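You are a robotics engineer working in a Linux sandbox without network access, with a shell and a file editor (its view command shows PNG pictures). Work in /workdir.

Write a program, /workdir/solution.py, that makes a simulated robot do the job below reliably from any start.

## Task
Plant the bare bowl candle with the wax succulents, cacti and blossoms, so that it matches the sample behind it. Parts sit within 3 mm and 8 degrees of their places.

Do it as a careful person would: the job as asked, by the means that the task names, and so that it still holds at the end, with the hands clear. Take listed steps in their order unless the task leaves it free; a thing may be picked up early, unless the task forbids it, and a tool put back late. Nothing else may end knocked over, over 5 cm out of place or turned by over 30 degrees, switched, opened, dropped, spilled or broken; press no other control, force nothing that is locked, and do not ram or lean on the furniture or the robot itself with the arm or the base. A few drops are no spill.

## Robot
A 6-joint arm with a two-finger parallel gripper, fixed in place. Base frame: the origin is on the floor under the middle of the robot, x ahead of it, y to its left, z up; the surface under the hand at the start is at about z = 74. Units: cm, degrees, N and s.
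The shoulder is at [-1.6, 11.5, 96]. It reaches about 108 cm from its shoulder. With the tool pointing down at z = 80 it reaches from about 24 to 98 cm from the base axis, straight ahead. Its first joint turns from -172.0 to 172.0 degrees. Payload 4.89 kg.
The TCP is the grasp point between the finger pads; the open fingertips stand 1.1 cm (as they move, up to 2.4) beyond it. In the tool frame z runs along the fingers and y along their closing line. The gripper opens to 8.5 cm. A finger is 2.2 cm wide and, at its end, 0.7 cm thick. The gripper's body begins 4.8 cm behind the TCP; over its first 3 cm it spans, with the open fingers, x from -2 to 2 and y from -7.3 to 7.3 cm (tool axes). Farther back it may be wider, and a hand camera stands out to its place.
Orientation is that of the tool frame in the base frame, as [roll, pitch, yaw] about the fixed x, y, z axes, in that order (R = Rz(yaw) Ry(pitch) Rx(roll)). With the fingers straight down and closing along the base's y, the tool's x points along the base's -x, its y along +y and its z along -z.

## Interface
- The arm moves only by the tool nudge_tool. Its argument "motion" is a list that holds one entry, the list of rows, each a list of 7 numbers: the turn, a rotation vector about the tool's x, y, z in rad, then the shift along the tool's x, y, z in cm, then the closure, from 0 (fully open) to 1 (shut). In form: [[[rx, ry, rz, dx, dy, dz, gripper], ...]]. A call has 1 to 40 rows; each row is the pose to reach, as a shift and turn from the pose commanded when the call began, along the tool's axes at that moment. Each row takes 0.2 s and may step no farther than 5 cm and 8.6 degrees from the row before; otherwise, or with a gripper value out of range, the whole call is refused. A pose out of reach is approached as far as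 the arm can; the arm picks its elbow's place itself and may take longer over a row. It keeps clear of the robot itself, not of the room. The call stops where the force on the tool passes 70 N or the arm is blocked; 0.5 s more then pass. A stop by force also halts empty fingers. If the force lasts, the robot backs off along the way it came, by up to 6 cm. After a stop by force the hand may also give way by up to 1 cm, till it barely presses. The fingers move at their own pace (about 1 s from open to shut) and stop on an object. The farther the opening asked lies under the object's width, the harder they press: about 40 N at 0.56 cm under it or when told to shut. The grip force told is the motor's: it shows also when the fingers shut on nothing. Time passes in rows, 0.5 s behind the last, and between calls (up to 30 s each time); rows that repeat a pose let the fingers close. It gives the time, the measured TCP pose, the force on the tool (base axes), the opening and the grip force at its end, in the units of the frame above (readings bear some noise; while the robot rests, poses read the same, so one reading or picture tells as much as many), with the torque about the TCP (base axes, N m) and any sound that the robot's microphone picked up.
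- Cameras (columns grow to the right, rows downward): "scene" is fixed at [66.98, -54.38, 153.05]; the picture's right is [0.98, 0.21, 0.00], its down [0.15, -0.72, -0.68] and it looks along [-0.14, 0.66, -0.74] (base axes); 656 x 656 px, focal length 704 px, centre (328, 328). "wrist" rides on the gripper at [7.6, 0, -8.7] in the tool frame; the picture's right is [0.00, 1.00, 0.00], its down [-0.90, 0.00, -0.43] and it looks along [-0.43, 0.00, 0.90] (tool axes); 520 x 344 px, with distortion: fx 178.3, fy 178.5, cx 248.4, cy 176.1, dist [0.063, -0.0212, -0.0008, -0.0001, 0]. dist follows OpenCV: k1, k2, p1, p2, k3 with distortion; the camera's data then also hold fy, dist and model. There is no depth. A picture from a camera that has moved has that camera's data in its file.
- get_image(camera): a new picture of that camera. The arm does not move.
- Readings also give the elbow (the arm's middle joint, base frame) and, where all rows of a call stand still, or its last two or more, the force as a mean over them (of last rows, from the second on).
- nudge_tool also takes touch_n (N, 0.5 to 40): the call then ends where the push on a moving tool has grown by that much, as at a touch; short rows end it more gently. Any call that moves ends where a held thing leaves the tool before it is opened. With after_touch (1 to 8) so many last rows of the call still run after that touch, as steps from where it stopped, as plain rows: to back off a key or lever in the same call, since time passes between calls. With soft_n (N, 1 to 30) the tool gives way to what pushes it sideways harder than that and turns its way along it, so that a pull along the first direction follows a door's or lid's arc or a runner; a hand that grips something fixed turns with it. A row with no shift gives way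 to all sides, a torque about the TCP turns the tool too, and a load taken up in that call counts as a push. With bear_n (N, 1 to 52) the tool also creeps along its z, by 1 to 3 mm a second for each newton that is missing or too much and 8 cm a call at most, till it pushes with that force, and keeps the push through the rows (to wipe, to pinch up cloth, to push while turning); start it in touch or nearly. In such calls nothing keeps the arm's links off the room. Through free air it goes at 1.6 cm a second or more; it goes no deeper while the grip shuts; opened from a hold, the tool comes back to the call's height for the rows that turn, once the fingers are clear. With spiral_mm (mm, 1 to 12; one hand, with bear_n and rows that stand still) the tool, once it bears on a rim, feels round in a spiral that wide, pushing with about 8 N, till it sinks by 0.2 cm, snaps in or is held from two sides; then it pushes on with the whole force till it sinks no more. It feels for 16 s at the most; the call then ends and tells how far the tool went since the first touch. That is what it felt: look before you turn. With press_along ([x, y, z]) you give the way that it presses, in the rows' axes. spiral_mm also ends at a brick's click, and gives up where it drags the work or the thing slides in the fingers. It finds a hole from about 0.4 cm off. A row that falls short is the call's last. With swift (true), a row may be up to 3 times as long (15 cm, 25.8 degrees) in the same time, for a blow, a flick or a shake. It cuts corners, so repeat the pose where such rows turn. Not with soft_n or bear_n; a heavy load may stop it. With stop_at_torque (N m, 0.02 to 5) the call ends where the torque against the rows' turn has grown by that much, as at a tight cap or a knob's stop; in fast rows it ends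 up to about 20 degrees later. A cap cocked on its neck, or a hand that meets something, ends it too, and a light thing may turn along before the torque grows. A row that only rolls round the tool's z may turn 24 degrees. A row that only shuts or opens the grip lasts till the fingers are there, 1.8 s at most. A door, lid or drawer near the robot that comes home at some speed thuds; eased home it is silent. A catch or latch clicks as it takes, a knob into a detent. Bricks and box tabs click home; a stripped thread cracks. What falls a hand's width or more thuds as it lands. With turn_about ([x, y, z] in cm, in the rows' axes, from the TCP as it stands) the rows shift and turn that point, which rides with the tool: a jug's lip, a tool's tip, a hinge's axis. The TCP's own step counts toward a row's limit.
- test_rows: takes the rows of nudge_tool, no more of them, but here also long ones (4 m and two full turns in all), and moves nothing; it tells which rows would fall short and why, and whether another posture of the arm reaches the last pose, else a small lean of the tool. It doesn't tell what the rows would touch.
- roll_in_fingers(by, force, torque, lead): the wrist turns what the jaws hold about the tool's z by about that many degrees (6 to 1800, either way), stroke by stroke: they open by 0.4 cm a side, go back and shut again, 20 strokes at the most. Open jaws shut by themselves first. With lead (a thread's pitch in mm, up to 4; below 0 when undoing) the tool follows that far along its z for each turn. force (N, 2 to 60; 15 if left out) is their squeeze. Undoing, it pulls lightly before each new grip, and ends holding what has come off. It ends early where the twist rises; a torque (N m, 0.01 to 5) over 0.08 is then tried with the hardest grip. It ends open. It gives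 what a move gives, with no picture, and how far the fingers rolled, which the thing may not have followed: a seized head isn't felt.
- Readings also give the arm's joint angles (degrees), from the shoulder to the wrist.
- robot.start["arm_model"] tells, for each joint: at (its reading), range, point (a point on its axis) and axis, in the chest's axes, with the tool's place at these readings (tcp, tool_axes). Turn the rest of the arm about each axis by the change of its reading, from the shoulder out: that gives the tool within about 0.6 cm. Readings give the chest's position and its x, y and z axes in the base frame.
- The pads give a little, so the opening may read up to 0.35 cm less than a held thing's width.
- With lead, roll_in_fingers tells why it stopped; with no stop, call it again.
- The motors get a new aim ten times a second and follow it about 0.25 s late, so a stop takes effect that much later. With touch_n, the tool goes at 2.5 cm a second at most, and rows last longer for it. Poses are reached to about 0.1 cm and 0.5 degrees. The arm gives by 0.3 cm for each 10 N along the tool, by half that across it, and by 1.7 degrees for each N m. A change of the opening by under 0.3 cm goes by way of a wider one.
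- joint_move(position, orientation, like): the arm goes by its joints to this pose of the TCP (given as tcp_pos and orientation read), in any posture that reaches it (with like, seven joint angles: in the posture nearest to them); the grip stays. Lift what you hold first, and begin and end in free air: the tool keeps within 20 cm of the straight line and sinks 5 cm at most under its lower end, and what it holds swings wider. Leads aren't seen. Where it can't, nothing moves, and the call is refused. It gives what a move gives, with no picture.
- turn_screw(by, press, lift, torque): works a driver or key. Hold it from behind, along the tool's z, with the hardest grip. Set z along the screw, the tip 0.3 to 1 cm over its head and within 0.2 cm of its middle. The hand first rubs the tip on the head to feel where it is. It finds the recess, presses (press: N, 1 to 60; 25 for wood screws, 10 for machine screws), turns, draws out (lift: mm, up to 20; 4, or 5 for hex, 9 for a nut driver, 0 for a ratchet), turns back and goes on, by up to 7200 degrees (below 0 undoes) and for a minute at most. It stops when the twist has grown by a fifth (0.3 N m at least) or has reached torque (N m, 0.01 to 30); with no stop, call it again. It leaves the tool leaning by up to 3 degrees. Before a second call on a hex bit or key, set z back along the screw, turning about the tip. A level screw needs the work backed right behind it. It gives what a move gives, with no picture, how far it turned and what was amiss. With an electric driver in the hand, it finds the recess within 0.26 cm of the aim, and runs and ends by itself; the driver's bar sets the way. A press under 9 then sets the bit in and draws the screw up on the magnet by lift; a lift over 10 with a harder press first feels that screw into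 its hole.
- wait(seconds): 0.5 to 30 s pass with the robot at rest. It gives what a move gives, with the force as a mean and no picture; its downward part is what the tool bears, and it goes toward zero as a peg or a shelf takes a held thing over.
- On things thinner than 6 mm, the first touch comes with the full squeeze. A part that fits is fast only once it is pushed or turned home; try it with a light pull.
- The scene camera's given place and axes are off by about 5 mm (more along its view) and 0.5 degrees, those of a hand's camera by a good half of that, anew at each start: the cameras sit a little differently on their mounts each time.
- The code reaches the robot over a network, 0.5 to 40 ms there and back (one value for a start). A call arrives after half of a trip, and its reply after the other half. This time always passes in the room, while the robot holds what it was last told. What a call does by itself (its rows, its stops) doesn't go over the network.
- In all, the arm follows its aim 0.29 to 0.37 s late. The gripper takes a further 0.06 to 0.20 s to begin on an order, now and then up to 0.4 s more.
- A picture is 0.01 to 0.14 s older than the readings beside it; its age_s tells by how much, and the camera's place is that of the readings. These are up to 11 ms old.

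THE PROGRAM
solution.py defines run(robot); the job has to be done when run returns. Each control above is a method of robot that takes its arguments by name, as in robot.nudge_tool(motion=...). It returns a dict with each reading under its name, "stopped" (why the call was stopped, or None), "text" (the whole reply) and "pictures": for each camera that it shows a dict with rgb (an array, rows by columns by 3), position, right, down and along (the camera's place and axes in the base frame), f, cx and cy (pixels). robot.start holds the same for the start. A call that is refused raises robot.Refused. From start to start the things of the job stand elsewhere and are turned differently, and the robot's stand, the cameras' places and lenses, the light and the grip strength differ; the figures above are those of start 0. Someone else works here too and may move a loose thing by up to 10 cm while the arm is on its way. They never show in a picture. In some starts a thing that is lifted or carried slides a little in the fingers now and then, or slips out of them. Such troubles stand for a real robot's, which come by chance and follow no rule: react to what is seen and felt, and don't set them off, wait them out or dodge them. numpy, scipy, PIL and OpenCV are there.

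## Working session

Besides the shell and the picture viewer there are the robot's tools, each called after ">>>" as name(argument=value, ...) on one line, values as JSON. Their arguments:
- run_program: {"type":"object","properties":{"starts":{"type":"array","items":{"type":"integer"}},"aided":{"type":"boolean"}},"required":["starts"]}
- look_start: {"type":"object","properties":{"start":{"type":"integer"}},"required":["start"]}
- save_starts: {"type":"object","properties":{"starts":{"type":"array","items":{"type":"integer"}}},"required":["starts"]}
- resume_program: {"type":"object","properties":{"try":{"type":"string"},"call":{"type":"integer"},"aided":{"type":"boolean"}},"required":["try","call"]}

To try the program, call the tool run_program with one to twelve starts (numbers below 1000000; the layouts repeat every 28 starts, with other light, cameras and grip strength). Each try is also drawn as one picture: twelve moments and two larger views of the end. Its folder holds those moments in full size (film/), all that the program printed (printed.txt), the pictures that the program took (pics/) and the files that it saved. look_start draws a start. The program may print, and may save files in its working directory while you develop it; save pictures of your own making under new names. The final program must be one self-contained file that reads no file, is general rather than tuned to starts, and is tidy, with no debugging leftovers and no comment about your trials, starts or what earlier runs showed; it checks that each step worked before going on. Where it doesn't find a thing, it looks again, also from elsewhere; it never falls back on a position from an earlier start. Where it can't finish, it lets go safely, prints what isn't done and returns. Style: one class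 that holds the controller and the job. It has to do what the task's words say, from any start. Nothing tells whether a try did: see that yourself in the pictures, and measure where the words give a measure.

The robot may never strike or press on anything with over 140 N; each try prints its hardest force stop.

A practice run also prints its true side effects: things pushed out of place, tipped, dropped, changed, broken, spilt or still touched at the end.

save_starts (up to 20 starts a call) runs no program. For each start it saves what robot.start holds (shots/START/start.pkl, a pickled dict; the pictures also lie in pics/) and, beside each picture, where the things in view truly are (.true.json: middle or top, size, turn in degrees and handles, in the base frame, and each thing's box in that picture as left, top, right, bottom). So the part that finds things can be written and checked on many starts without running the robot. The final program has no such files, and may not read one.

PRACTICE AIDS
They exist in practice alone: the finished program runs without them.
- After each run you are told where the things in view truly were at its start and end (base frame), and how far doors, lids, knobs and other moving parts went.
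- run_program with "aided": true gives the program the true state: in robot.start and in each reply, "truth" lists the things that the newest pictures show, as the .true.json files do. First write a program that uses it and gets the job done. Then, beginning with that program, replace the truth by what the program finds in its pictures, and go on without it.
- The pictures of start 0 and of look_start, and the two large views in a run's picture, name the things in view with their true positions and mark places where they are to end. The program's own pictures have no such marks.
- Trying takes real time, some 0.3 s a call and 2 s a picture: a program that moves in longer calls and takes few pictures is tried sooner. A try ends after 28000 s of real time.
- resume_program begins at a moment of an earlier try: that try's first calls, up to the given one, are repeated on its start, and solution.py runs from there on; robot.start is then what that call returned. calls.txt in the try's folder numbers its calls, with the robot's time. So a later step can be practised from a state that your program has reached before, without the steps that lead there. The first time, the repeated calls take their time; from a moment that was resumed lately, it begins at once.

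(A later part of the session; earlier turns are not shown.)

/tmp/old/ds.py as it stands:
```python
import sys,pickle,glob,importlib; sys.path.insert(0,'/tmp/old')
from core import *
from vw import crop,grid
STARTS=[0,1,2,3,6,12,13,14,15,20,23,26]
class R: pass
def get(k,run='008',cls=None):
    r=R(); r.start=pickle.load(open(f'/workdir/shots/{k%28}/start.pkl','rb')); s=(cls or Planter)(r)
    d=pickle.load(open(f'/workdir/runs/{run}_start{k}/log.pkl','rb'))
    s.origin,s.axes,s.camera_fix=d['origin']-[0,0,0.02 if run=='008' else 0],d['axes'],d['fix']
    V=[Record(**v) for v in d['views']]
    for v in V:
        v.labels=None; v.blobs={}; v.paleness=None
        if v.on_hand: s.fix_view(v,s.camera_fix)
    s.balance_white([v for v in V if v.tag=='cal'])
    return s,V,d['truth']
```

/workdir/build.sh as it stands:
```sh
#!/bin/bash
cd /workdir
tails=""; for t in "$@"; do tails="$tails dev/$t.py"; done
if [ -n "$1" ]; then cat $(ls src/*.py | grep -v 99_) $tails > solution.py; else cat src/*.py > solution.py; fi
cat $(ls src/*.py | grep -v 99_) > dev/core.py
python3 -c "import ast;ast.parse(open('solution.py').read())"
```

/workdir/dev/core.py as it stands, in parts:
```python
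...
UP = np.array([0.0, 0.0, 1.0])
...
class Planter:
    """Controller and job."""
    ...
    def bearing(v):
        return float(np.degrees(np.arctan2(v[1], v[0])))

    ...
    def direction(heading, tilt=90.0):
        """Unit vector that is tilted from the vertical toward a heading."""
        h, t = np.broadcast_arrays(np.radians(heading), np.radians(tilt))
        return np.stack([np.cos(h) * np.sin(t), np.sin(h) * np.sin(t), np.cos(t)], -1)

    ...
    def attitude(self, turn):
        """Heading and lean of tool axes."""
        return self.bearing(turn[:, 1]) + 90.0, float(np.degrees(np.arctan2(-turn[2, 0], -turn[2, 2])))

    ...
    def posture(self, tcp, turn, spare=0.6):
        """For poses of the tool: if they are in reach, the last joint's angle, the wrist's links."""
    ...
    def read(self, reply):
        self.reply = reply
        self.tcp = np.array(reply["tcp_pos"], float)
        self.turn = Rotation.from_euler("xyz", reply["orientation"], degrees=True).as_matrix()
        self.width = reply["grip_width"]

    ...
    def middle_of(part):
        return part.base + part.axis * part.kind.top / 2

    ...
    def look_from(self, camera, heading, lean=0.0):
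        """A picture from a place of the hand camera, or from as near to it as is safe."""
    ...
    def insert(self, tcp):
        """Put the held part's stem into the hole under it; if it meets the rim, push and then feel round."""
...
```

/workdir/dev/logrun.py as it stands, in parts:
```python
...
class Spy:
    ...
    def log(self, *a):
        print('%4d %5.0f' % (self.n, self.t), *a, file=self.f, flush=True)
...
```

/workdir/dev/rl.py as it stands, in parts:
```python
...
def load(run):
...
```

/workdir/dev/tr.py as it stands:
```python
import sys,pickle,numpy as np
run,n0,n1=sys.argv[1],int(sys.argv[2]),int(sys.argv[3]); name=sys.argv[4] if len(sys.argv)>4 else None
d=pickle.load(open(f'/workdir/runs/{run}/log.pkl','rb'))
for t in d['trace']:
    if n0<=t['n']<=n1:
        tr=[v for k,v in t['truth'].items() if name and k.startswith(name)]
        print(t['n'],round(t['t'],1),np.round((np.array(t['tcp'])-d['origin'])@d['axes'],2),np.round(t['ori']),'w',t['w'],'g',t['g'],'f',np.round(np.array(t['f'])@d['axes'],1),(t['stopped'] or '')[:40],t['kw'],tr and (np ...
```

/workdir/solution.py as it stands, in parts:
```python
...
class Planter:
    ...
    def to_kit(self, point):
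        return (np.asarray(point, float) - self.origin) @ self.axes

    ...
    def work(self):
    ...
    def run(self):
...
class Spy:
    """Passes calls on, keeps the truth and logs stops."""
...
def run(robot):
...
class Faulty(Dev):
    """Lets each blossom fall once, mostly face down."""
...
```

```bash
cd /workdir; cat src/80_job.py src/99_run.py; cat /tmp/sub.py; cat dev/logrun.py; cat dev/lg.sh
```

```text
    # ------------------------------------------------------------------ looking round

    def look_from(self, camera, heading, lean=0.0):
        """A picture from a place of the hand camera, or from as near to it as is safe."""
        self.opening = FULL_OPENING
        turn = self.frame(heading, lean)
        tcps = np.array([self.within_reach(camera + lift * UP - turn @ CAMERA_PLACE, turn) for lift in range(16)])
        gaps = self.clearance(tcps, np.tile(turn, (len(tcps), 1, 1)), self.hand(FULL_OPENING))
        tcp = tcps[np.minimum(gaps, 2.0).argmax()]
        if not (self.travel(tcp, turn) or self.travel(tcp, turn)):
            self.unfold()
            self.travel(tcp, turn)
        return self.look()

    def study_sample(self):
        heading, views = self.bearing(-self.axes[:, 0]), []
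        for spots in ([(13, -10, 27), (13, 12, 27)], [(17, 0, 29), (8, -20, 28)], [(8, 22, 28), (2, 0, 30)]):
            views += [self.look_from(self.to_world(spot), heading, 10) for spot in spots]
            if self.read_sample(views):
                return views
        raise RuntimeError("the sample could not be read")

    def search(self, parts, views=()):
        """Look over the table, first round the board and then farther out, till the parts are found."""
        views, heading = list(views), self.bearing(-self.axes[:, 0])
        rounds = ([(3, 12), (3, 32), (-15, 32), (-15, 12), (-15, -12), (-15, -32), (3, -32), (3, -12)],
                  [(12, -24), (8, -44), (-10, -44), (-30, -40), (-30, -20), (-12, 0), (-30, 20), (-30, 40), (-10, 44),
                   (8, 44), (12, 24)])
        for part in parts:
            part.base = None
        for spots in rounds:
            views += [self.look_from(self.to_world([*spot, 22]), heading) for spot in spots]
            for part in sorted(parts, key=lambda part: -part.kind.top):
                if part.base is None:
                    self.locate(part, views)
            if all(part.base is not None for part in parts):
                return

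    def observe(self, point, wanted):
        """Look closely at a place from three sides or more and update the parts there; the names of those seen."""
        heading = self.bearing(self.base - point)
        out, side = -self.direction(heading), self.direction(heading + 90)
        if (self.aim - point) @ side < 0:
            side = -side
        views, seen = [], set()
        for offsets in ([(2, 11), (-11, 0), (2, -11)], [(-7, -9), (4, 0), (-7, 9)]):
            views += [self.look_from(point + a * out + b * side + 17.5 * UP, heading) for a, b in offsets]
            for part in sorted(self.parts, key=lambda part: -part.kind.top):
                sought = any(part is other for other in wanted)
                if (sought or not part.done) and self.locate(part, views, point, thorough=sought):
                    seen.add(part.name)
            if all(part.name in seen for part in wanted):
                return seen
        return seen | {part.name for part in wanted if part.done and self.shows(part, views)}

    def shows(self, part, views):
        """Whether a planted part's colour shows in its place."""
        guise = part.guises[0]
        heights = np.outer(np.linspace(0.45, 0.85, 12), part.kind.top * UP)
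        points = part.base + heights + 0.6 * guise.outline[6] * self.direction(150 * np.arange(12))
        return self.share(views, points, [list(COLOURS).index(guise.colour)]) > 0.4

    def misfit(self, part, view, shifts=0.0):
        """How badly a picture fits the pose that a part is thought to have, or that pose shifted."""
        guise = part.guise
        normals = self.outline(view, guise.colour, self.middle_of(part), guise.reach + 0.3 * np.max(shifts))
        slopes = np.degrees(np.arcsin(np.clip(normals @ part.axis, -1, 1)))
        misses = (part.base + shifts - view.place) @ normals.T + np.interp(slopes, SLOPES, guise.outline)
        return np.log1p((misses / 0.15) ** 2).sum(-1) / max(len(normals), 1) + 9 * (len(normals) < 5)

    def await_rest(self, part):
        """Wait as long as the hand camera shows a part rolling."""
        before = None
        for _ in range(24):
            view = self.look()
            rays = np.array([blob.ray for blob in self.blobs(view, part.guise.colour)]).reshape(-1, 3)
            if not len(rays):
                return
            ray = rays[self.off_ray(view, rays, self.middle_of(part)).argmin()]
            if before is not None and np.linalg.norm(ray - before) < 0.005:
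                return
            before = ray
            self.robot.wait(seconds=5.0)

    def hole_near(self, view, point):
        """The mouth of the hole that a picture shows near a point, or None."""
        spots = self.dark_spots(view)
        if len(spots):
            mouths = self.on_level(view, spots, point[2] - 0.05) + 0.05 * UP
            nearest = mouths[np.linalg.norm(mouths - point, axis=1).argmin()]
            if np.linalg.norm(nearest - point) < 0.8:
                return nearest
        return None

    def track_bowl(self):
        """Look whether the bowl has been moved; its holes tell while most of them are bare."""
        heading = self.bearing(self.axes[:, 0]) + self.bowl_twist
        view = self.look_from(self.to_world([-8, 0, 24]), heading + 180)
        found = self.match_holes(view, self.origin[2])
        if found:
            self.bowl_shift = found.middle - self.origin
            self.bowl_twist += (found.heading - heading + 22.5) % 45 - 22.5

    # ------------------------------------------------------------------ handling

    def gripping(self):
        return self.width > self.opening + 0.15

    def lower(self, tcp, touch=4.0, step=0.16):
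        """Sink gently to a point or a touch; how far above the point the tool ended."""
        self.move(tcp, step=step, touch_n=touch)
        return self.tcp[2] - tcp[2]

    def withdraw(self, height=HOVER):
        self.move(self.aim + 2.0 * UP, step=0.6)
        self.move(self.within_reach(self.aim + (height - 2.0) * UP, self.wanted_turn), step=1.5)

    def let_go(self, rows=2):
        """Open the fingers a little, keep them there for some rows to steady the part, and rise."""
        self.opening = min(max(self.width, self.opening) + 2 * FINGER_ROOM, FULL_OPENING)
        self.stay(rows)
        self.held = None
        self.withdraw(HOVER + 1.5)

    def pick(self, part, hold):
        """Grip and lift a part; False if it was not as it had been seen or did not come along."""
        kind = part.kind
        wide = self.hand(kind.width + 2.4)
        roomy = part.doubts and self.clearance(hold.tcp[None], hold.turn[None], wide, part, (0, 1.2, 2.6))[0] > 0.2
        self.opening = kind.width + (2.4 if roomy else 2 * FINGER_ROOM)
        if not self.travel(hold.tcp + HOVER * UP, hold.turn):
            return False
        if self.misfit(part, self.look()) > 1.3 and part.doubts < 2:
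            part.doubts += 1
            self.await_rest(part)
            return False
        if self.lower(hold.tcp + 1.0 * UP, 6.0, 0.45) < 0.4 and self.lower(hold.tcp, 5.0, 0.25) < 0.35:
            self.opening = kind.width - SQUEEZE
            self.stay(3)
            if self.gripping():
                waist = (part.base + hold.height * part.axis - self.tcp) @ self.turn * [1, 0, 1]
                axis = self.unit(part.axis @ self.turn * [1, 0, 1])
                self.held = Record(part=part, hold=hold, base=waist - hold.height * axis, axis=axis)
                part.done, part.doubts, part.missed = False, 0, []
                self.withdraw()
                return True
        part.missed.append(hold.turn)
        self.let_go()
        return False

    def follow_hand(self):
        """Give the held part the pose that it has in the hand."""
        part = self.held.part
        part.base, part.axis = self.tcp + self.turn @ self.held.base, self.turn @ self.held.axis

    def check_grip(self, view):
        """Allow for a slide of the held part across the line of sight; False if it sits quite otherwise."""
        self.follow_hand()
        sight = self.unit((self.middle_of(self.held.part) - view.place) @ self.turn)
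        slides = np.outer(np.arange(-1.2, 1.21, 0.03), np.cross([0, 1, 0], sight))
        misfits = self.misfit(self.held.part, view, slides @ self.turn.T)
        slide = slides[misfits.argmin()]
        if misfits.min() > 1.5 or np.linalg.norm(slide) > 0.95:
            return False
        if np.linalg.norm(slide) > 0.22:
            self.held.base = self.held.base + slide
        return True

    def insert(self, tcp):
        """Put the held part's stem into the hole under it; if it meets the rim, push and then feel round."""
        self.lower(tcp + (STEM + 0.8) * UP, 5.0, 0.45)
        first = self.lower(tcp - 0.9 * UP) - 0.9
        down = list(map(float, -UP @ self.aim_turn))
        for rows, search in ((6, {}), (2, {"spiral_mm": 6})):
            if self.gripping() and self.tcp[2] - tcp[2] > max(0.5, first - 0.65):
                self.stay(rows, bear_n=9, press_along=down, **search)
        return -0.75 < self.tcp[2] - tcp[2] <= max(0.5, first - 0.65)

    def thread(self, tcp):
        """Slip the held blossom over the wick under it, trying again close by if it meets the tip."""
        above = tcp + (WICK + 0.6) * UP
        self.lower(above, 5.0, 0.45)
        offsets = np.vstack([np.zeros(3), 0.2 * self.direction(np.arange(0, 360, 60)),
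                             0.42 * self.direction(np.arange(15, 360, 30))])
        for offset in offsets:
            self.move(above + offset, step=0.4)
            if self.lower(tcp + offset - 0.1 * UP, 3.0, 0.14) < 0.8 or not self.gripping():
                return True
        return False

    def put(self, plan):
        """Carry the held part to its place and let go; False if it was lost or did not go in."""
        held = self.held
        axis = plan.turn @ held.axis if plan.place == "table" else UP
        base = plan.waist - plan.hold.height * axis
        if not (self.gripping() and self.travel(base - plan.turn @ held.base + (HOVER + 1.5) * UP, plan.turn)):
            return False
        view = self.look()
        known = self.check_grip(view)
        if plan.place != "table" and held.part.kind.stem:
            mouth = self.hole_near(view, base)
            if mouth is not None:
                self.bowl_shift = self.bowl_shift + (mouth - base) * (plan.place == "seat")
                base = mouth
        tcp = base - plan.turn @ held.base
        if plan.place == "table":
            self.lower(tcp + (1.0 if known else 3.5) * UP, 5.0, 0.45)
            self.lower(tcp - 2.0 * UP, 3.0, 0.1)
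        elif not (known and (self.insert(tcp) if held.part.kind.stem else self.thread(tcp))):
            return False
        if not self.gripping():
            return False
        held.part.base, held.part.axis = base, axis
        self.let_go(14 if plan.place == "table" else 2)
        return True

    def rid_hand(self):
        """After a failed move: lay the part on the table if it is still held, and note where to look for it."""
        part = self.held.part
        if self.gripping():
            self.withdraw(3.0)
            plan = self.plan(part)
            if plan and self.put(plan):
                return
        if self.gripping():
            self.lower(self.aim - 25 * UP, 3.0, 0.25)
        self.follow_hand()
        part.base = np.r_[part.base[:2], self.floor(part.base, part.kind) + 1.0]
        self.let_go()
        self.robot.wait(seconds=5.0)

    def carry(self, part, plan):
        """Make a planned move and see how it went."""
        if not (plan and self.pick(part, plan.hold)):
            return
        if not self.put(plan):
            unseated = plan.place == "seat" and part.kind.stem and self.gripping()
            self.rid_hand()
            if unseated:
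                self.track_bowl()
        elif plan.place == "seat":
            part.done = self.misfit(part, self.look()) < 1.3

    # ------------------------------------------------------------------ the job

    @staticmethod
    def ready(part):
        return part.carrier is None or part.carrier.done

    def uncovered(self, parts):
        """Those of the parts that wear no blossom."""
        return [part for part in parts if not any(other.done and other.carrier is part for other in self.parts)]

    def in_place(self, part):
        """A part that stands upright at the right level over its hole or wick sits in it."""
        if part.base is None or part.axis[2] < 1 or not self.ready(part):
            return False
        offset = part.base - self.seat(part)
        return np.hypot(*offset[:2]) < 0.7 and abs(offset[2]) < 0.5

    def find(self, part):
        """Look closely at a part; if it is not where it was, search for it first."""
        for _ in range(2):
            if part.base is not None and part.name in self.observe(self.middle_of(part), [part]):
                return True
            self.search([part])
            if part.base is None:
                break
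        return False

    def inspect(self, parts):
        """Check that planted parts sit in their places."""
        seen = self.observe(np.mean([self.middle_of(part) for part in parts], axis=0), parts)
        for part in parts:
            part.done = part.name in seen and self.in_place(part)
        return all(part.done for part in parts)

    def advance(self, part):
        """Bring a part one move nearer to its place, after clearing away what hems it in."""
        part.moves += 1
        if part.carrier and not self.in_place(part) and not self.inspect([part.carrier]):
            return
        for cleared in range(5):
            if not self.find(part):
                return
            part.done = self.in_place(part)
            if part.done:
                return
            plan = self.plan(part)
            other = self.blocker(part, plan) if cleared < 4 else None
            if other is None:
                break
            other.moves += 1
            in_turn = other.kind.stage == part.kind.stage and self.ready(other) and not other.done
            if self.find(other):
                self.carry(other, self.plan(other, aside=not in_turn))
        self.carry(part, plan)

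    def work(self):
        views = self.calibrate()
        views += self.study_sample()
        self.search(self.parts, views)
        for _ in range(3):
            for _ in range(2):
                if missing := [part for part in self.parts if part.base is None]:
                    self.search(missing)
            while waiting := [part for part in self.parts if not part.done and part.base is not None
                              and part.moves < MOST_MOVES and self.ready(part)]:
                self.advance(waiting[0])
            if planted := self.uncovered([part for part in self.parts if part.done]):
                self.inspect(planted)
            if all(part.done for part in self.parts):
                return

    def finish(self):
        """Leave the hand empty and clear of everything."""
        if self.held:
            self.rid_hand()
        if self.sample:
            self.look_from(self.to_world([-24, 0, 32]), self.bearing(-self.axes[:, 0]))

    def run(self):
        for step in (self.work, self.finish):
            try:
                step()
            except (RuntimeError, self.robot.Refused) as error:
                print(f"Stopped: {error}")
        undone = [part.name for part in self.parts if not part.done]
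        print("Not planted: " + ", ".join(undone) if undone else "All parts are planted as in the sample.")


def run(robot):
    Planter(robot).run()
def sub(f,a,b,n=1):
    p=f'/workdir/src/{f}'; t=open(p).read(); assert t.count(a)>=1,(f,a); assert n!=1 or t.count(a)==1,(f,a,t.count(a)); open(p,'w').write(t.replace(a,b))


import pickle, time, traceback
class Spy:
    """Passes calls on, keeps the truth and logs stops."""
    def __init__(self, robot):
        self.r = robot; self.start = robot.start; self.Refused = robot.Refused; self.truth = {}; self.n = 0; self.t = 0; self.f = open('log.txt', 'w'); self.trace = []
    def log(self, *a):
        print('%4d %5.0f' % (self.n, self.t), *a, file=self.f, flush=True)
    def __getattr__(self, name):
        def call(**kw):
            r = getattr(self.r, name)(**kw); self.n += 1; self.t = r.get('time', self.t)
            for t in r.get('truth', []): self.truth[t['name'].replace(' wax', '')] = t
            if r.get('stopped') and not ('as much as was asked' in r['stopped'] or 'it sank' in r['stopped']): self.log('   stopped:', r['stopped'][:200])
            if 'spiral_mm' in kw or 'sound' in r['text'].lower() or 'heard' in r['text'].lower(): self.log('   text:', ' | '.join(l for l in r['text'].split('\n') if not l.startswith(('time', 'tcp', 'orient', 'contact', 'ft_', 'grip', 'joint', 'elbow', 'chest', 'mean')))[:130])
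            if 'tcp_pos' in r: self.trace.append(dict(n=self.n, t=self.t, tcp=r['tcp_pos'], ori=r['orientation'], w=r['grip_width'], g=r['gripper_force'], f=r['contact_force'], stopped=r['stopped'], truth=dict(self.truth), kw={k: v for k, v in kw.items() if k != 'motion'}))
            return r
        return call

def r2(v): return np.round(v, 2).tolist()
class Dev(Planter):
    views = []
    def L(self, *a): self.robot.log(*a)
    def err(self, p):
        t = self.robot.truth.get(p.name)
        if not t or p.base is None: return ''
        return 'err %s true tilt %s' % (r2(p.base + p.axis * (t['size'][2] / 2 - p.kind.stem) - t['centre']), t['tilt'])
    def inhand(self):
        if not self.held: return ''
        p = self.held.part; t = self.robot.truth.get(p.name)
        if not t: return 'w %.2f' % self.width
        return 'w %.2f inhand %s tilt %s' % (self.width, r2((np.array(t['centre']) - self.tcp) @ self.turn - self.held.base - self.held.axis * (t['size'][2] / 2 - p.kind.stem)), t['tilt'])
    def look(self, camera='wrist'):
        v = super().look(camera); v.n = self.robot.n
        self.views.append({k: x for k, x in vars(v).items() if k != 'blobs'} | dict(tcp=self.tcp, turn=self.turn, width=self.width, held=self.held and dict(name=self.held.part.name, base=self.held.base, axis=self.held.axis), truth=dict(self.robot.truth)))
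        return v
    def search(self, parts, views=()):
        self.L('SEARCH', [p.name for p in parts] if len(parts) < 11 else 'all'); super().search(parts, views)
        for p in parts:
            if p.base is None: self.L('  NOT FOUND', p.name)
    def observe(self, point, wanted):
        ok = super().observe(point, wanted)
        for p in wanted:
          if len(wanted) < 2 or p.name not in ok or not self.in_place(p): self.L('seen' if p.name in ok else 'UNSEEN', p.name, p.base is not None and r2(self.to_kit(p.base)), 'tilt %.0f' % self.tilt_of(p.axis), self.err(p))
        return ok
    def misfit(self, part, view, shifts=0.0):
        m = super().misfit(part, view, shifts); np.ndim(m) == 0 and m > 1.2 and self.L('  misfit %.2f' % m); self.lastm = m; return m
    def hole_near(self, view, point):
        m = super().hole_near(view, point); self.L('  hole', None if m is None else r2(m - point)); return m
    def check_grip(self, view):
        before = self.inhand(); b = self.held.base; ok = super().check_grip(view)
        self.L('  grip' if ok else '  GRIP BAD', 'SLID' if self.held.base is not b else '', 'u %.2f cost %.2f' % (-1.2 + .03 * self.lastm.argmin(), self.lastm.min()), before); return ok
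    def pick(self, part, hold):
        ok = super().pick(part, hold); self.L('  pick' if ok else '  PICK FAILED', 'lean', hold.lean, 'gap %.2f skew %.0f' % (hold.gap, hold.skew), self.inhand()); return ok
    def put(self, plan):
        part = self.held.part; self.arm_fault(part, plan)
        ok = super().put(plan); self.L('  put' if ok else '  PUT FAILED', plan.place, 'lean %.0f gap %.2f' % (self.attitude(plan.turn)[1], plan.gap), 'tilt %.0f' % self.tilt_of(part.axis), self.err(part)); return ok
    def lower(self, tcp, *a):
        h = super().lower(tcp, *a)
        if h > .3: self.L('    touch at %.2f' % h, a, 'xy', r2((self.tcp - tcp)[:2]), self.inhand())
        return h
    def blocker(self, part, plan):
        t = time.process_time(); o = super().blocker(part, plan)
        if o or not plan or plan.gap < .1: self.L('  BLOCKER', o and o.name, 'plan', plan and (plan.place, round(plan.gap, 2)), 'cpu %.0f' % (time.process_time() - t))
        return o
    def await_rest(self, part):
        t = self.robot.t; super().await_rest(part); self.L('  AWAITED %.0f' % (self.robot.t - t))
    def track_bowl(self):
        super().track_bowl(); self.L('  BOWL', r2(self.bowl_shift), round(self.bowl_twist, 1))
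    def arm_fault(self, part, plan): pass

def run(robot):
    spy = Spy(robot); s = globals().get('Faulty', Dev)(spy)
    try:
        s.run()
    except Exception:
        spy.log(traceback.format_exc()); print(traceback.format_exc()[-300:])
    for v in s.views: v['rgb'] = cv2.imencode('.webp', v['rgb'], [cv2.IMWRITE_WEBP_QUALITY, 101])[1] if len(s.views) < 150 else cv2.imencode('.jpg', v['rgb'], [cv2.IMWRITE_JPEG_QUALITY, 98, cv2.IMWRITE_JPEG_SAMPLING_FACTOR, cv2.IMWRITE_JPEG_SAMPLING_FACTOR_444])[1]
    pickle.dump(dict(views=s.views, trace=spy.trace, truth=spy.truth, origin=s.origin, axes=s.axes, fix=s.camera_fix, gains=s.gains, sample=s.sample and vars(s.sample)), open('log.pkl', 'wb'))
#!/bin/bash
# lg.sh RUN PATTERN NLINES : short log from the first line that matches
awk "/$2/{f=1} f" /workdir/runs/$1/log.txt | grep -v 'hole \[\|  grip  \|seen pink ball.*tilt 0$\| seen green col.*tilt 0$\|BLOCKER None\|touch at [12]\...* (3.0, 0.1)\|AWAITED' | sed 's/ err \[[^]]*\]//; s/inhand \[[^]]*\]//' | cut -c1-5,12-110 | head -$3
```

```bash
cd /workdir; ls runs; tail -15 runs/017_start369/log.txt; cat runs/017_start369/printed.txt | tail -3; python3 dev/tr.py 017_start369 318 345 2>&1 | tail -40; cat dev/flip_part.py dev/fault_part.py
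```

```text
002_start1
004_start0
005_start0
005_start1
006_start0
007_start0
008_start0
008_start1
008_start12
008_start13
008_start14
008_start15
008_start2
008_start20
008_start23
008_start26
008_start3
008_start6
009_start0
009_start26
009_start3
010_start4
011_start0
011_start12
011_start14
011_start16
011_start20
011_start23
011_start26
011_start3
012_start1
012_start10
012_start11
012_start13
012_start15
012_start17
012_start2
012_start5
012_start6
012_start7
012_start8
012_start9
013_start116
013_start130
013_start131
013_start133
013_start134
013_start136
013_start137
013_start139
014_start199
014_start200
014_start202
014_start210
014_start214
014_start215
014_start216
014_start217
014_start218
014_start220
014_start221
014_start223
015_start301
015_start302
015_start305
015_start308
015_start309
015_start312
015_start313
015_start315
016_start330
016_start333
016_start338
016_start341
016_start344
016_start345
016_start346
016_start347
017_start358
017_start361
017_start366
017_start369
017_start372
017_start373
017_start374
017_start375
 253   410 seen green column cactus [0.1, -0.0, 0.0] tilt 0 err [-0.05, 0.0, -0.0] true tilt 0
 259   417 seen pink blossom [8.62, 16.98, -2.9] tilt 0 err [0.02, 0.01, 0.05] true tilt 0
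 266   430   pick lean 27.0 gap 0.84 skew 0 w 2.43 inhand [0.05, -0.04, -0.01] tilt 1
 269   440   FAULT drop pink blossom [-22.5, 2.5, 1.5] gap 4.3
 279   460 seen green column cactus [0.09, -0.03, 0.0] tilt 0 err [-0.05, -0.02, -0.0] true tilt 0
 285   467 seen pink blossom [-19.02, 5.68, -5.2] tilt 0 err [0.02, 0.03, -0.05] true tilt 0
 292   480   pick lean 0.0 gap 0.15 skew 0 w 2.36 inhand [0.07, 0.01, -0.02] tilt 1
 294   484   grip  u -0.06 cost 1.02 w 2.36 inhand [-0.03, -0.02, -0.03] tilt 0
 300   497   put seat lean -0 gap 0.15 tilt 0 err [0.05, -0.02, -0.05] true tilt 0
 307   504 seen pink ball cactus [6.15, -2.62, 0.0] tilt 0 err [-0.09, -0.09, -0.0] true tilt 0
 313   511 seen white blossom [-7.56, -26.02, -2.9] tilt 0 err [-0.01, -0.04, 0.05] true tilt 0
 320   524   pick lean 27.0 gap 0.84 skew 0 w 2.43 inhand [-0.05, -0.02, -0.01] tilt 1
 324   530   grip  u -0.09 cost 0.13 w 2.43 inhand [-0.02, 0.0, -0.04] tilt 40
 326   537     touch at 1.83 (3.0, 0.1) xy [-0.02, 0.06] w 2.43 inhand [0.13, -0.04, -0.08] tilt 37
 329   544   put table lean -13 gap 0.31 tilt 40 err [0.06, -0.66, 0.56] true tilt 0
Stopped: there is no clear way for the hand
Not planted: white blossom
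318 520.8 [ -8.35 -25.6   -0.89] [180.  27. 150.] w 2.43 g 18.1 f [0.4 0.4 0. ]  {} []
319 522.5 [ -8.34 -25.59   1.07] [180.  27. 150.] w 2.43 g 18.3 f [0.1 0.1 0.1]  {} []
320 523.7 [ -8.34 -25.59   4.04] [-180.   27.  150.] w 2.43 g 18.4 f [-0.1 -0.7 -0.2]  {} []
321 525.5 [ -8.34 -25.6    6.09] [180.  27. 150.] w 2.43 g 19.0 f [-0.  -0.3  0.1]  {} []
322 526.6 [ -8.35 -25.58   7.13] [180.  27. 150.] w 2.43 g 18.3 f [-0.5  0.   0.3]  {} []
323 530.3 [-20.06 -30.42   4.05] [-180.  -13.   90.] w 2.43 g 18.2 f [-0.2 -0.3 -0.2]  {} []
325 533.8 [-19.99 -30.53  -1.4 ] [-180.  -13.   90.] w 2.43 g 18.3 f [ 1.6 -0.1 -0.2]  {'touch_n': 5.0} []
326 537.2 [-20.02 -30.36  -2.53] [-180.  -13.   90.] w 2.43 g 18.5 f [ 0.5 -0.7  0.7] stopped in row 14: the force on the tool {'touch_n': 3.0} []
327 541.3 [-20.02 -30.37  -2.53] [180. -13.  90.] w 3.16 g 0.0 f [ 0.1 -0.6 -0.3]  {} []
328 542.9 [-20.06 -30.4   -0.52] [180. -13.  90.] w 3.16 g 0.0 f [ 0.1 -0.3  0. ]  {} []
329 544.4 [-20.07 -30.4    4.05] [-180.  -13.   90.] w 3.16 g 0.1 f [-0.1  0.6  0.4]  {} []
330 549.3 [-16.31  -0.16  23.35] [180.   0. 180.] w 8.5 g 0.1 f [0.3 0.6 0. ]  {} []

class Faulty(Dev):
    """Lets each blossom fall once, mostly face down."""
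    dropped = ()
    def holds(self, part):
        hs = super().holds(part)
        if part.kind is BLOSSOM and part.name not in self.dropped:
            hs = [h for h in hs if h.lean == 27 and h.gap > 0.1] or hs
        return hs
    def put(self, plan):
        part = self.held.part
        if part.kind is not BLOSSOM or part.name in self.dropped: return super().put(plan)
        self.dropped += (part.name,)
        rng = np.random.default_rng(int(self.robot.start['pictures']['wrist']['rgb'].sum()) + len(self.dropped))
        spot = [[rng.uniform(-11, 5), rng.choice([-1, 1]) * rng.uniform(13, 30), 2.5], [rng.uniform(-25, -15), rng.uniform(-25, 25), 1.5], [rng.uniform(-5, 5), rng.uniform(-5, 5), 13]][rng.choice(3, p=[.55, .2, .25])]
        at = self.to_world(spot); hs = self.bearing(self.axes[:, 0]) + np.arange(0, 360, 15.); turns = self.frame(hs, -80)
        g = self.clearance(np.tile(at + 2 * UP, (len(hs), 1)), turns, self.hand(3.3), part, (0, 5)); i = g.argmax()
        turn = turns[i] if g[i] > 0.3 else self.frame(self.homeward(at), 0)
        self.travel(at + 2 * UP, turn)
        o = self.opening; self.opening = self.width + 0.5; self.stay(3); self.opening = o; self.stay(4)
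        self.L('  FAULT drop', part.name, r2(spot), 'gap %.1f' % g[i])
        return False
    def study_sample(self):
        views = super().study_sample()
        if self.robot.start['pictures']['wrist']['rgb'].sum() % 2:
            at = self.to_world([0.8, -1.3, 21.6])
            self.move(at, self.frame(self.homeward(at), 0)); self.move(at, self.frame(-45 + self.bearing(self.axes[:, 0]), 0)); self.move(at, self.frame(-45 + self.bearing(self.axes[:, 0]), -80))
            ok = self.move(at, self.frame(-90 + self.bearing(self.axes[:, 0]), -75)); self.L('JAM', ok, self.reply['joint angles'])
        return views
    def unfold(self):
        self.L('UNFOLD', self.reply['joint angles']); super().unfold(); self.L('   ->', self.reply['joint angles'], r2(self.to_kit(self.tcp)))

class Faulty(Dev):
    """Drops parts and misjudges their place in the hand now and then, to practise the recovery."""
    DROP, SLIDE = 0.2, 0.3
    fault = None; drops = 0
    def arm_fault(self, part, plan):
        if not hasattr(self, 'rng'): self.rng = np.random.default_rng(int(self.robot.start['pictures']['wrist']['rgb'].sum()))
        r = self.rng.random()
        if r < self.DROP * (2 if part.kind is BLOSSOM else 1) and self.drops < 4: self.fault = self.rng.uniform(0.1, 1.25); self.drops += 1
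        elif r > 1 - self.SLIDE:
            a = self.rng.uniform(0, 6.28); d = self.rng.uniform(0.3, 0.7) * np.array([np.cos(a), 0, np.sin(a)])
            self.held.base = self.held.base + d; self.L('  FAULT slide', r2(-d))
    def follow(self, poses, **options):
        if self.fault is None or not self.held: return super().follow(poses, **options)
        k = max(1, int(min(self.fault, 1) * len(poses))); self.fault = None
        super().follow(poses[:k]); o = self.opening
        self.L('  FAULT drop', self.held.part.name, r2(self.to_kit(self.tcp)))
        self.opening = self.width + 0.35; self.stay(2); self.opening = o; self.stay(2)
        return False
```

```bash
cd /workdir; ./build.sh; cat dev/t_plan.py | head -40; cat dev/ds.py; cat > /tmp/t369.py <<'E'
import sys, pickle; sys.path.insert(0,'/workdir/dev')
from core import *
L=pickle.load(open('/workdir/runs/017_start369/log.pkl','rb'))
st=pickle.load(open('/workdir/shots/0/start.pkl','rb')) if False else None
print(L['origin'],L['axes'],L['sample'])
for t in L['trace'][-4:]: print(t['n'],t['tcp'],t['ori'])
E
python3 /tmp/t369.py; ls runs/017_start369; tail -5 runs/017_start369/calls.txt | cut -c1-300
```

```text
import sys,time; sys.path.insert(0,'/workdir/dev')
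from t_find import *
for k in (map(int,sys.argv[1:]) if sys.argv[1:] else STARTS):
    s,V,T=get(k); s.read_sample([v for v in V if v.tag=='sample'])
    vs=[v for v in V if v.on_hand]
    for p in sorted(s.parts,key=lambda p:-p.kind.top): s.locate(p,vs)
    for p in s.parts:
        for it in range(5):
            t0=time.time(); pl=s.plan(p); dt=time.time()-t0
            if pl is None: print(k,p.name,'NO PLAN'); break
            h=pl.hold; ax=pl.turn@h.turn.T@p.axis
            if pl.place!='seat' or pl.gap<.15 or h.lean or dt>3 or sys.argv[1:]:
              print(k,p.name[:12].ljust(12),'tilt %3.0f'%s.tilt_of(p.axis),'lean %3.0f->%3.0f'%(h.lean,s.attitude(pl.turn)[1]),pl.place,'%3.0f'%s.tilt_of(ax),'skew %.0f'%h.skew,'h',h.height,'d %.2f sh %.2f'%(s.fingertip(p.kind.width)-h.waist[2],h.waist[0]),'gaps %.2f %.2f'%(h.gap,pl.gap),'t %.1f'%dt)
            p.axis=UP if pl.place!='table' else ax; p.base=pl.waist-h.height*p.axis
            if p.kind is SUCCULENT and 55<s.tilt_of(p.axis)<80: p.axis=s.direction(s.bearing(p.axis),49); p.base=np.r_[p.base[:2],75.0]
            if pl.place=='seat': p.done=True; break
import sys,pickle,glob,importlib; sys.path.insert(0,'/workdir/dev')
from core import *
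from vw import crop,grid
STARTS=[0,1,2,3,6,12,13,14,15,20,23,26]
class R: pass
def get(k,run='008',cls=None):
    r=R(); r.start=pickle.load(open(f'/workdir/shots/{k%28}/start.pkl','rb')); s=(cls or Planter)(r)
    d=pickle.load(open(f'/workdir/runs/{run}_start{k}/log.pkl','rb'))
    s.origin,s.axes,s.camera_fix=d['origin']-[0,0,0.02 if run=='008' else 0],d['axes'],d['fix']
    V=[Record(**v) for v in d['views']]
    for v in V:
        v.maps=None; v.blobs={}
        if v.on_hand: s.fix_view(v,s.camera_fix)
    s.balance_white([v for v in V if v.tag=='cal'])
    return s,V,d['truth']
[67.75724953 14.00574301 79.19518546] [[ 0.99999415 -0.00342075  0.        ]
 [ 0.00342075  0.99999415  0.        ]
 [ 0.          0.          1.        ]] {'middle': array([93.24173234, 11.83163794, 82.29518546]), 'heading': np.float64(-0.8152780909802256)}
327 [47.84, -16.43, 76.67] [180.0, -12.8, 89.9]
328 [47.8, -16.46, 78.68] [180.0, -12.8, 89.9]
329 [47.79, -16.46, 83.25] [-179.9, -13.4, 90.4]
330 [51.45, 13.79, 102.55] [179.9, 0.1, 180.0]
calls.txt
film
film.png
log.pkl
log.txt
pics
printed.txt
solution.py
327 541.3 s nudge_tool
328 542.9 s nudge_tool
329 544.4 s nudge_tool
330 549.3 s nudge_tool
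331 549.3 s get_image
```

```bash
cd /workdir; cat > /tmp/t369.py <<'E'
import sys, pickle; sys.path.insert(0,'/workdir/dev')
from core import *
L=pickle.load(open('/workdir/runs/017_start369/log.pkl','rb'))
class R: pass
r=R(); r.start=pickle.load(open('/workdir/shots/5/start.pkl','rb')); s=Planter(r)
print(s.base)
s.origin,s.axes,s.sample=L['origin'],L['axes'],Record(**L['sample'])
T=L['trace'][-2]['truth']
for p in s.parts:
    t=T[p.name]; p.base=np.array(t['centre'])-UP*(t['size'][2]/2-p.kind.stem); p.done=p.colour!='white'
s.aim=np.array([47.79, -16.46, 83.25]); s.aim_turn=Rotation.from_euler('xyz',[-179.9, -13.4, 90.4],degrees=True).as_matrix(); s.width=3.16
print(s.attitude(s.aim_turn), s.posture(s.aim,s.aim_turn))
oc=s.clearance
def cl(t,u,b,w=None,l=(0.,)):
    g=oc(t,u,b,w,l); print(len(t),np.round(g[[0,-1]],2),round(g.min(),2),g.argmin(),np.round(s.posture(t,u).roll[[0,g.argmin(),-1]])); return g
s.clearance=cl
s.follow=lambda *a,**k: True
s.look=lambda: None
p=[p for p in s.parts if p.name=='pink ball cactus'][0]
pt=s.middle_of(p); heading=s.bearing(s.base-pt); out, side = -s.direction(heading), s.direction(heading + 90)
if (s.aim - pt) @ side < 0: side = -side
s.look_from(pt+2*out+11*side+17.5*UP,heading)
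E
python3 /tmp/t369.py
```

```text
[ 6.000e+00 -2.000e-02  9.601e+01]
(90.42317481261713, -13.40001967326738) namespace(fine=np.True_, roll=np.float64(44.57857537475792), links=array([[ 47.87138885, -22.06785919, 106.7911404 ],
       [ 40.8043499 , -15.19089618, 108.45377091],
       [ 31.45914767, -24.7943953 , 108.45377091]]))
16 [1.22 8.  ] 1.22 0 [-18. -18. -18.]
29 [8.   2.09] 2.09 28 [ 45. -18. -18.]
39 [8.   2.09] 1.54 35 [ 45.  -0. -18.]
2 [5.99 2.09] 2.09 1 [ 45. -18. -18.]
```

>>> save_starts(starts=[369])

```text
shots/369: start.pkl, pics/000_scene.true.json, pics/000_wrist.true.json
```

```bash
cd /workdir; ls runs/017_start369/pics | head -5; ls runs/017_start369/pics | wc -l; cat runs/017_start369/pics/$(ls runs/017_start369/pics | grep json | sed -n 4p) | head -c 700; head -8 runs/017_start369/calls.txt
```

```text
000_scene.json
000_scene.png
000_wrist.json
000_wrist.png
001_scene.json
204
{"position": [55.41, 13.79, 106.26], "right": [-0.0088, 1.0, 0.0011], "down": [0.9041, 0.0075, 0.4272], "along": [0.4272, 0.0046, -0.9042], "f": 178.3, "cx": 248.4, "cy": 176.1, "fy": 178.5, "dist": [0.063, -0.0212, -0.0008, -0.0001, 0], "model": "radial", "age_s": 0.092}1 0.0 s get_image
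2 3.5 s nudge_tool
3 3.5 s get_image
4 6.8 s nudge_tool
5 6.8 s get_image
6 9.7 s nudge_tool
7 9.7 s get_image
8 13.4 s nudge_tool
```

```bash
cd /workdir; cat > dev/replay.py <<'E'
"""Replays a logged try offline: replay.load(RUN, start_number) -> a robot that gives the logged replies."""
import pickle, glob, json, numpy as np
from PIL import Image
class Out(Exception): pass
class Replay:
    class Refused(Exception): pass
    def __init__(self, run):
        k = int(run.split('start')[1]); d = f'/workdir/runs/{run}'
        self.start = pickle.load(open(f'/workdir/shots/{k}/start.pkl', 'rb'))
        self.log = pickle.load(open(d + '/log.pkl', 'rb')); self.trace = {t['n']: t for t in self.log['trace']}
        self.pics = [p for p in sorted(glob.glob(d + '/pics/*.png')) if '/000_' not in p]; self.n = 0; self.k = 0
    def get_image(self, camera):
        self.n += 1; p = self.pics[self.k]; self.k += 1
        pic = json.load(open(p[:-3] + 'json')); pic['rgb'] = np.array(Image.open(p).convert('RGB'))
        return dict(pictures={camera: pic}, text='', stopped=None)
    def step(self, **kw):
        self.n += 1
        if self.n not in self.trace: raise Out(self.n)
        t = self.trace[self.n]
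        return {'tcp_pos': t['tcp'], 'orientation': t['ori'], 'grip_width': t['w'], 'gripper_force': t['g'], 'contact_force': t['f'], 'stopped': t['stopped'], 'text': '', 'time': t['t'], 'joint angles': [0] * 7, 'truth': list(t['truth'].values())}
    nudge_tool = wait = joint_move = step
E
mkdir -p /tmp/rp && cd /tmp/rp && cat > t.py <<'E'
import sys; sys.path[:0]=['/workdir/dev','/workdir/runs/017_start369']
import solution as S, replay, numpy as np, traceback
r=replay.Replay('017_start369'); spy=S.Spy(r); s=S.Faulty(spy)
try: s.work()
except Exception as e:
    traceback.print_exc(); print(r.n)
    tb=sys.exc_info()[2]
    while tb.tb_next: tb=tb.tb_next
    L=tb.tb_frame.f_locals
    if 'routes' in L:
        print([(round(x.gap,2),round(x.cost,2)) for x in L['routes']]); print(s.to_kit(L['start'][0]),s.attitude(L['start'][1]),s.to_kit(L['tcp']),s.attitude(L['turn']))
        for p in s.parts: print(p.name,np.round(s.to_kit(p.base),1),np.round(p.axis,2))
E
time python3 t.py 2>&1 | tail -30
```

```text
Traceback (most recent call last):
  File "/tmp/rp/t.py", line 4, in <module>
    try: s.work()
         ~~~~~~^^
  File "/workdir/runs/017_start369/solution.py", line 1277, in work
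    views += self.study_sample()
             ~~~~~~~~~~~~~~~~~^^
  File "/workdir/runs/017_start369/solution.py", line 1411, in study_sample
    self.move(at, self.frame(self.homeward(at), 0)); self.move(at, self.frame(-45 + self.bearing(self.axes[:, 0]), 0)); self.move(at, self.frame(-45 + self.bearing(self.axes[:, 0]), -80))
                                                     ~~~~~~~~~^^^^^^^^^^^^^^^^^^^^^^^^^^^^^^^^^^^^^^^^^^^^^^^^^^^^^^^^
  File "/workdir/runs/017_start369/solution.py", line 234, in move
    return self.follow(poses + poses[-1:] * rest, **options)
           ~~~~~~~~~~~^^^^^^^^^^^^^^^^^^^^^^^^^^^^^^^^^^^^^^
  File "/workdir/runs/017_start369/solution.py", line 217, in follow
    self.read(self.robot.nudge_tool(motion=[rows], **options))
              ~~~~~~~~~~~~~~~~~~~~~^^^^^^^^^^^^^^^^^^^^^^^^^^
  File "/workdir/runs/017_start369/solution.py", line 1317, in call
    r = getattr(self.r, name)(**kw); self.n += 1; self.t = r.get('time', self.t)
  File "/workdir/dev/replay.py", line 18, in step
    if self.n not in self.trace: raise Out(self.n)
                                 ^^^^^^^^^^^^^^^^^
replay.Out: 17
17
real	0m1.093s
user	0m1.210s
sys	0m0.069s
```

```bash
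cd /workdir; python3 - <<'E'
t=open('dev/replay.py').read()
t=t.replace("        self.log =","        self.start['pictures']['wrist']['rgb'] = np.array(Image.open(d + '/pics/000_wrist.png').convert('RGB'))\n        self.log =")
open('dev/replay.py','w').write(t)
E
cd /tmp/rp; grep -c JAM /workdir/runs/017_start369/log.txt; sed -i 's/^r=replay/S.Faulty.study_sample=S.Dev.study_sample\nr=replay/' t.py; time python3 t.py 2>&1 | tail -22; diff <(cut -c1-60 log.txt) <(cut -c1-60 /workdir/runs/017_start369/log.txt) | head
```

```text
0
    if not self.put(plan):
           ~~~~~~~~^^^^^^
  File "/workdir/runs/017_start369/solution.py", line 1403, in put
    self.travel(at + 2 * UP, turn)
    ~~~~~~~~~~~^^^^^^^^^^^^^^^^^^^
  File "/workdir/runs/017_start369/solution.py", line 844, in travel
    raise RuntimeError("there is no clear way for the hand")
RuntimeError: there is no clear way for the hand
320
[(np.float64(-9.0), np.float64(11.06)), (np.float64(-9.0), np.float64(11.36)), (np.float64(-9.0), np.float64(11.08)), (np.float64(-9.0), np.float64(11.38)), (np.float64(-9.0), np.float64(11.11)), (np.float64(-9.0), np.float64(11.41)), (np.float64(-9.0), np.float64(11.14)), (np.float64(-9.0), np.float64(11.44)), (np.float64(-9.0), np.float64(11.18)), (np.float64(-9.0), np.float64(11.48)), (np.float64(-9.0), np.float64(11.23)), (np.float64(-9.0), np.float64(11.53)), (np.float64(-9.0), np.float64(11.3)), (np.float64(-9.0), np.float64(11.6))]
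[ -8.34355987 -25.58847971   4.07830422] (150.00788387496124, 26.88023996899683) [ 4.49027795  0.4118308  15.        ] (45.19599472605506, -80.0)
red succulent [-2.5  6.   0. ] [0. 0. 1.]
yellow succulent [6.2 2.5 0. ] [0. 0. 1.]
green succulent [-6.  -2.6  0. ] [0. 0. 1.]
teal succulent [ 2.6 -6.2  0. ] [0. 0. 1.]
blue succulent [-6.1  2.5  0. ] [0. 0. 1.]
purple succulent [-2.5 -6.1  0. ] [0. 0. 1.]
orange ball cactus [2.6 6.1 0. ] [0. 0. 1.]
pink ball cactus [ 6.1 -2.6  0. ] [0. 0. 1.]
green column cactus [ 0.1 -0.   0. ] [0. 0. 1.]
pink blossom [ 0.1 -0.   6.2] [0. 0. 1.]
white blossom [ -7.6 -26.   -2.9] [0. 0. 1.]
43c43
<  177   289    text: 
---
>  177   289    text: the tool went since the first touch: [-0
74a75,77
>  324   530   grip  u -0.09 cost 0.13 w 2.43 inhand [-0.02, 0
>  326   537     touch at 1.83 (3.0, 0.1) xy [-0.02, 0.06] w 2
>  329   544   put table lean -13 gap 0.31 tilt 40 err [0.06, 
real	0m17.552s
user	0m26.117s
sys	0m0.641s
```

```bash
cd /workdir; dev/lg.sh 017_start372 "FAULT drop white" 75; echo; dev/lg.sh 017_start373 "FAULT drop white" 70
```

```text
 400   FAULT drop white blossom [0.62, 4.61, 13.0] gap 6.0
 422 seen white blossom [0.83, 3.58, 0.9] tilt 180 true tilt 180
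 426     touch at 1.07 (5.0, 0.25) xy [0.11, 0.09] 
 429   PICK FAILED lean -54.0 gap -0.01 skew 0 
 447 seen white blossom [0.84, 3.61, 0.9] tilt 180 true tilt 180
 449   misfit 3.29
 454   PICK FAILED lean -9.0 gap 0.12 skew 0 
 472 UNSEEN white blossom [0.89, 3.63, 0.9] tilt 180 true tilt 180
 472 SEARCH ['white blossom']
 500 UNSEEN white blossom [0.83, 3.54, 0.9] tilt 180 true tilt 180
 500 SEARCH ['white blossom']
 534 UNSEEN white blossom [0.95, 3.63, 0.9] tilt 180 true tilt 180
 534 SEARCH ['white blossom']
 562 UNSEEN white blossom [0.79, 3.54, 0.9] tilt 180 true tilt 180
 562 SEARCH ['white blossom']
 596 seen white blossom [0.85, 3.61, 0.9] tilt 180 true tilt 180
 598   misfit 1.59
 601   PICK FAILED lean -9.0 gap 0.12 skew 0 
 619 seen white blossom [0.85, 3.59, 0.9] tilt 180 true tilt 180
 621   misfit 2.22
 626   pick lean -9.0 gap 0.14 skew 0 w 2.37  tilt 179
 628   GRIP BAD  u 0.18 cost 1.71 w 2.37  tilt 179
 633   put table lean -9 gap 0.14 tilt 180 true tilt 180
 645 seen white blossom [-19.99, -0.03, -4.3] tilt 180 true tilt 180
 647   misfit 1.99
 650   PICK FAILED lean -62.0 gap 0.22 skew 0 
 662 seen white blossom [-20.0, -0.01, -4.3] tilt 180 true tilt 180
 664   misfit 1.41
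 667   PICK FAILED lean -62.0 gap 0.22 skew 0 
 679 seen white blossom [-19.98, -0.03, -4.3] tilt 180 true tilt 180
 681   misfit 1.28
 686   pick lean -62.0 gap 0.22 skew 0 w 2.51  tilt 180
 688   GRIP BAD  u 0.48 cost 3.42 w 2.51  tilt 82
 693   put table lean 36 gap 0.10 tilt 82 true tilt 90
 711 seen white blossom [-20.23, -0.39, -4.62] tilt 0 true tilt 90
 713   misfit 9.00
 714   PICK FAILED lean 0.0 gap 0.48 skew 0 
 726 seen white blossom [-20.24, 0.22, -3.74] tilt 98 true tilt 90
 728   misfit 1.95
 735   PICK FAILED lean -18.0 gap 0.70 skew 0 
 753 seen white blossom [-20.22, -0.43, -4.59] tilt 0 true tilt 90
 755   misfit 9.00
 761   PICK FAILED lean 0.0 gap 0.51 skew 0 
 773 seen white blossom [-20.32, 0.26, -3.83] tilt 101 true tilt 90
 775   misfit 2.24
 780   pick lean -18.0 gap 0.59 skew 0 w 2.36  tilt 90
 782   GRIP BAD  u -1.20 cost 9.00 w 2.36  tilt 49
 787   put table lean 23 gap 0.40 tilt 60 true tilt 0

 401   FAULT drop white blossom [1.67, -4.0, 13.0] gap 6.0
 417 seen white blossom [0.89, -3.61, 0.9] tilt 180 true tilt 180
 419   misfit 9.00
 424   PICK FAILED lean 45.0 gap -0.28 skew 0 
 436 seen white blossom [0.87, -3.61, 0.9] tilt 180 true tilt 180
 438   misfit 9.00
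 441   PICK FAILED lean 45.0 gap -0.28 skew 0 
 453 seen white blossom [0.91, -3.65, 0.9] tilt 180 true tilt 180
 455   misfit 9.00
 456     touch at 0.35 (6.0, 0.45) xy [0.05, -0.03] 
 457     touch at 1.34 (5.0, 0.25) xy [0.06, 0.02] 
 460   PICK FAILED lean 45.0 gap -0.28 skew 0 
 472 seen white blossom [0.91, -3.6, 0.9] tilt 180 true tilt 180
 474   misfit 2.72
 476     touch at 1.05 (5.0, 0.25) xy [0.09, -0.04] 
 479   PICK FAILED lean 45.0 gap -0.28 skew 0 
 491 seen white blossom [0.9, -3.65, 0.9] tilt 180 true tilt 180
 493   misfit 9.00
 498   pick lean 0.0 gap 0.21 skew 0 w 2.37  tilt 179
 505   put table lean -0 gap 0.21 tilt 180 true tilt 180
 517 seen white blossom [-19.86, -9.94, -4.3] tilt 180 true tilt 180
 524   pick lean -62.0 gap 0.22 skew 0 w 2.40  tilt 180
 526   GRIP BAD  u -1.20 cost 9.00 w 2.40  tilt 82
 531   put table lean 36 gap 0.10 tilt 82 true tilt 90
 549 seen white blossom [-19.98, -10.58, -4.61] tilt 0 true tilt 90
 551   misfit 9.00
 554   PICK FAILED lean 0.0 gap 0.49 skew 0 
 572 seen white blossom [-19.99, -10.57, -4.61] tilt 0 true tilt 90
 574   misfit 9.00
 577   PICK FAILED lean 0.0 gap 0.49 skew 0 
 595 seen white blossom [-19.98, -10.6, -4.55] tilt 0 true tilt 90
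 597   misfit 9.00
 603   PICK FAILED lean 0.0 gap 0.55 skew 0 
 621 seen white blossom [-20.13, -10.7, -4.59] tilt 0 true tilt 90
 623   misfit 9.00
 629   PICK FAILED lean 0.0 gap 0.51 skew 0 
 647 seen white blossom [-20.32, -10.61, -4.63] tilt 0 true tilt 90
 655   PICK FAILED lean 0.0 gap 0.47 skew 0 
 667 seen white blossom [-20.25, -10.67, -4.63] tilt 0 true tilt 90
 669   misfit 9.00
 675   PICK FAILED lean 0.0 gap 0.47 skew 0 
 687 seen white blossom [-19.57, -9.23, -5.2] tilt 0 true tilt 0
 694   pick lean 0.0 gap 0.15 skew 0 w 2.43  tilt 1
 702   put seat lean -0 gap 0.15 tilt 0 true tilt 0
 703   misfit 1.54
```

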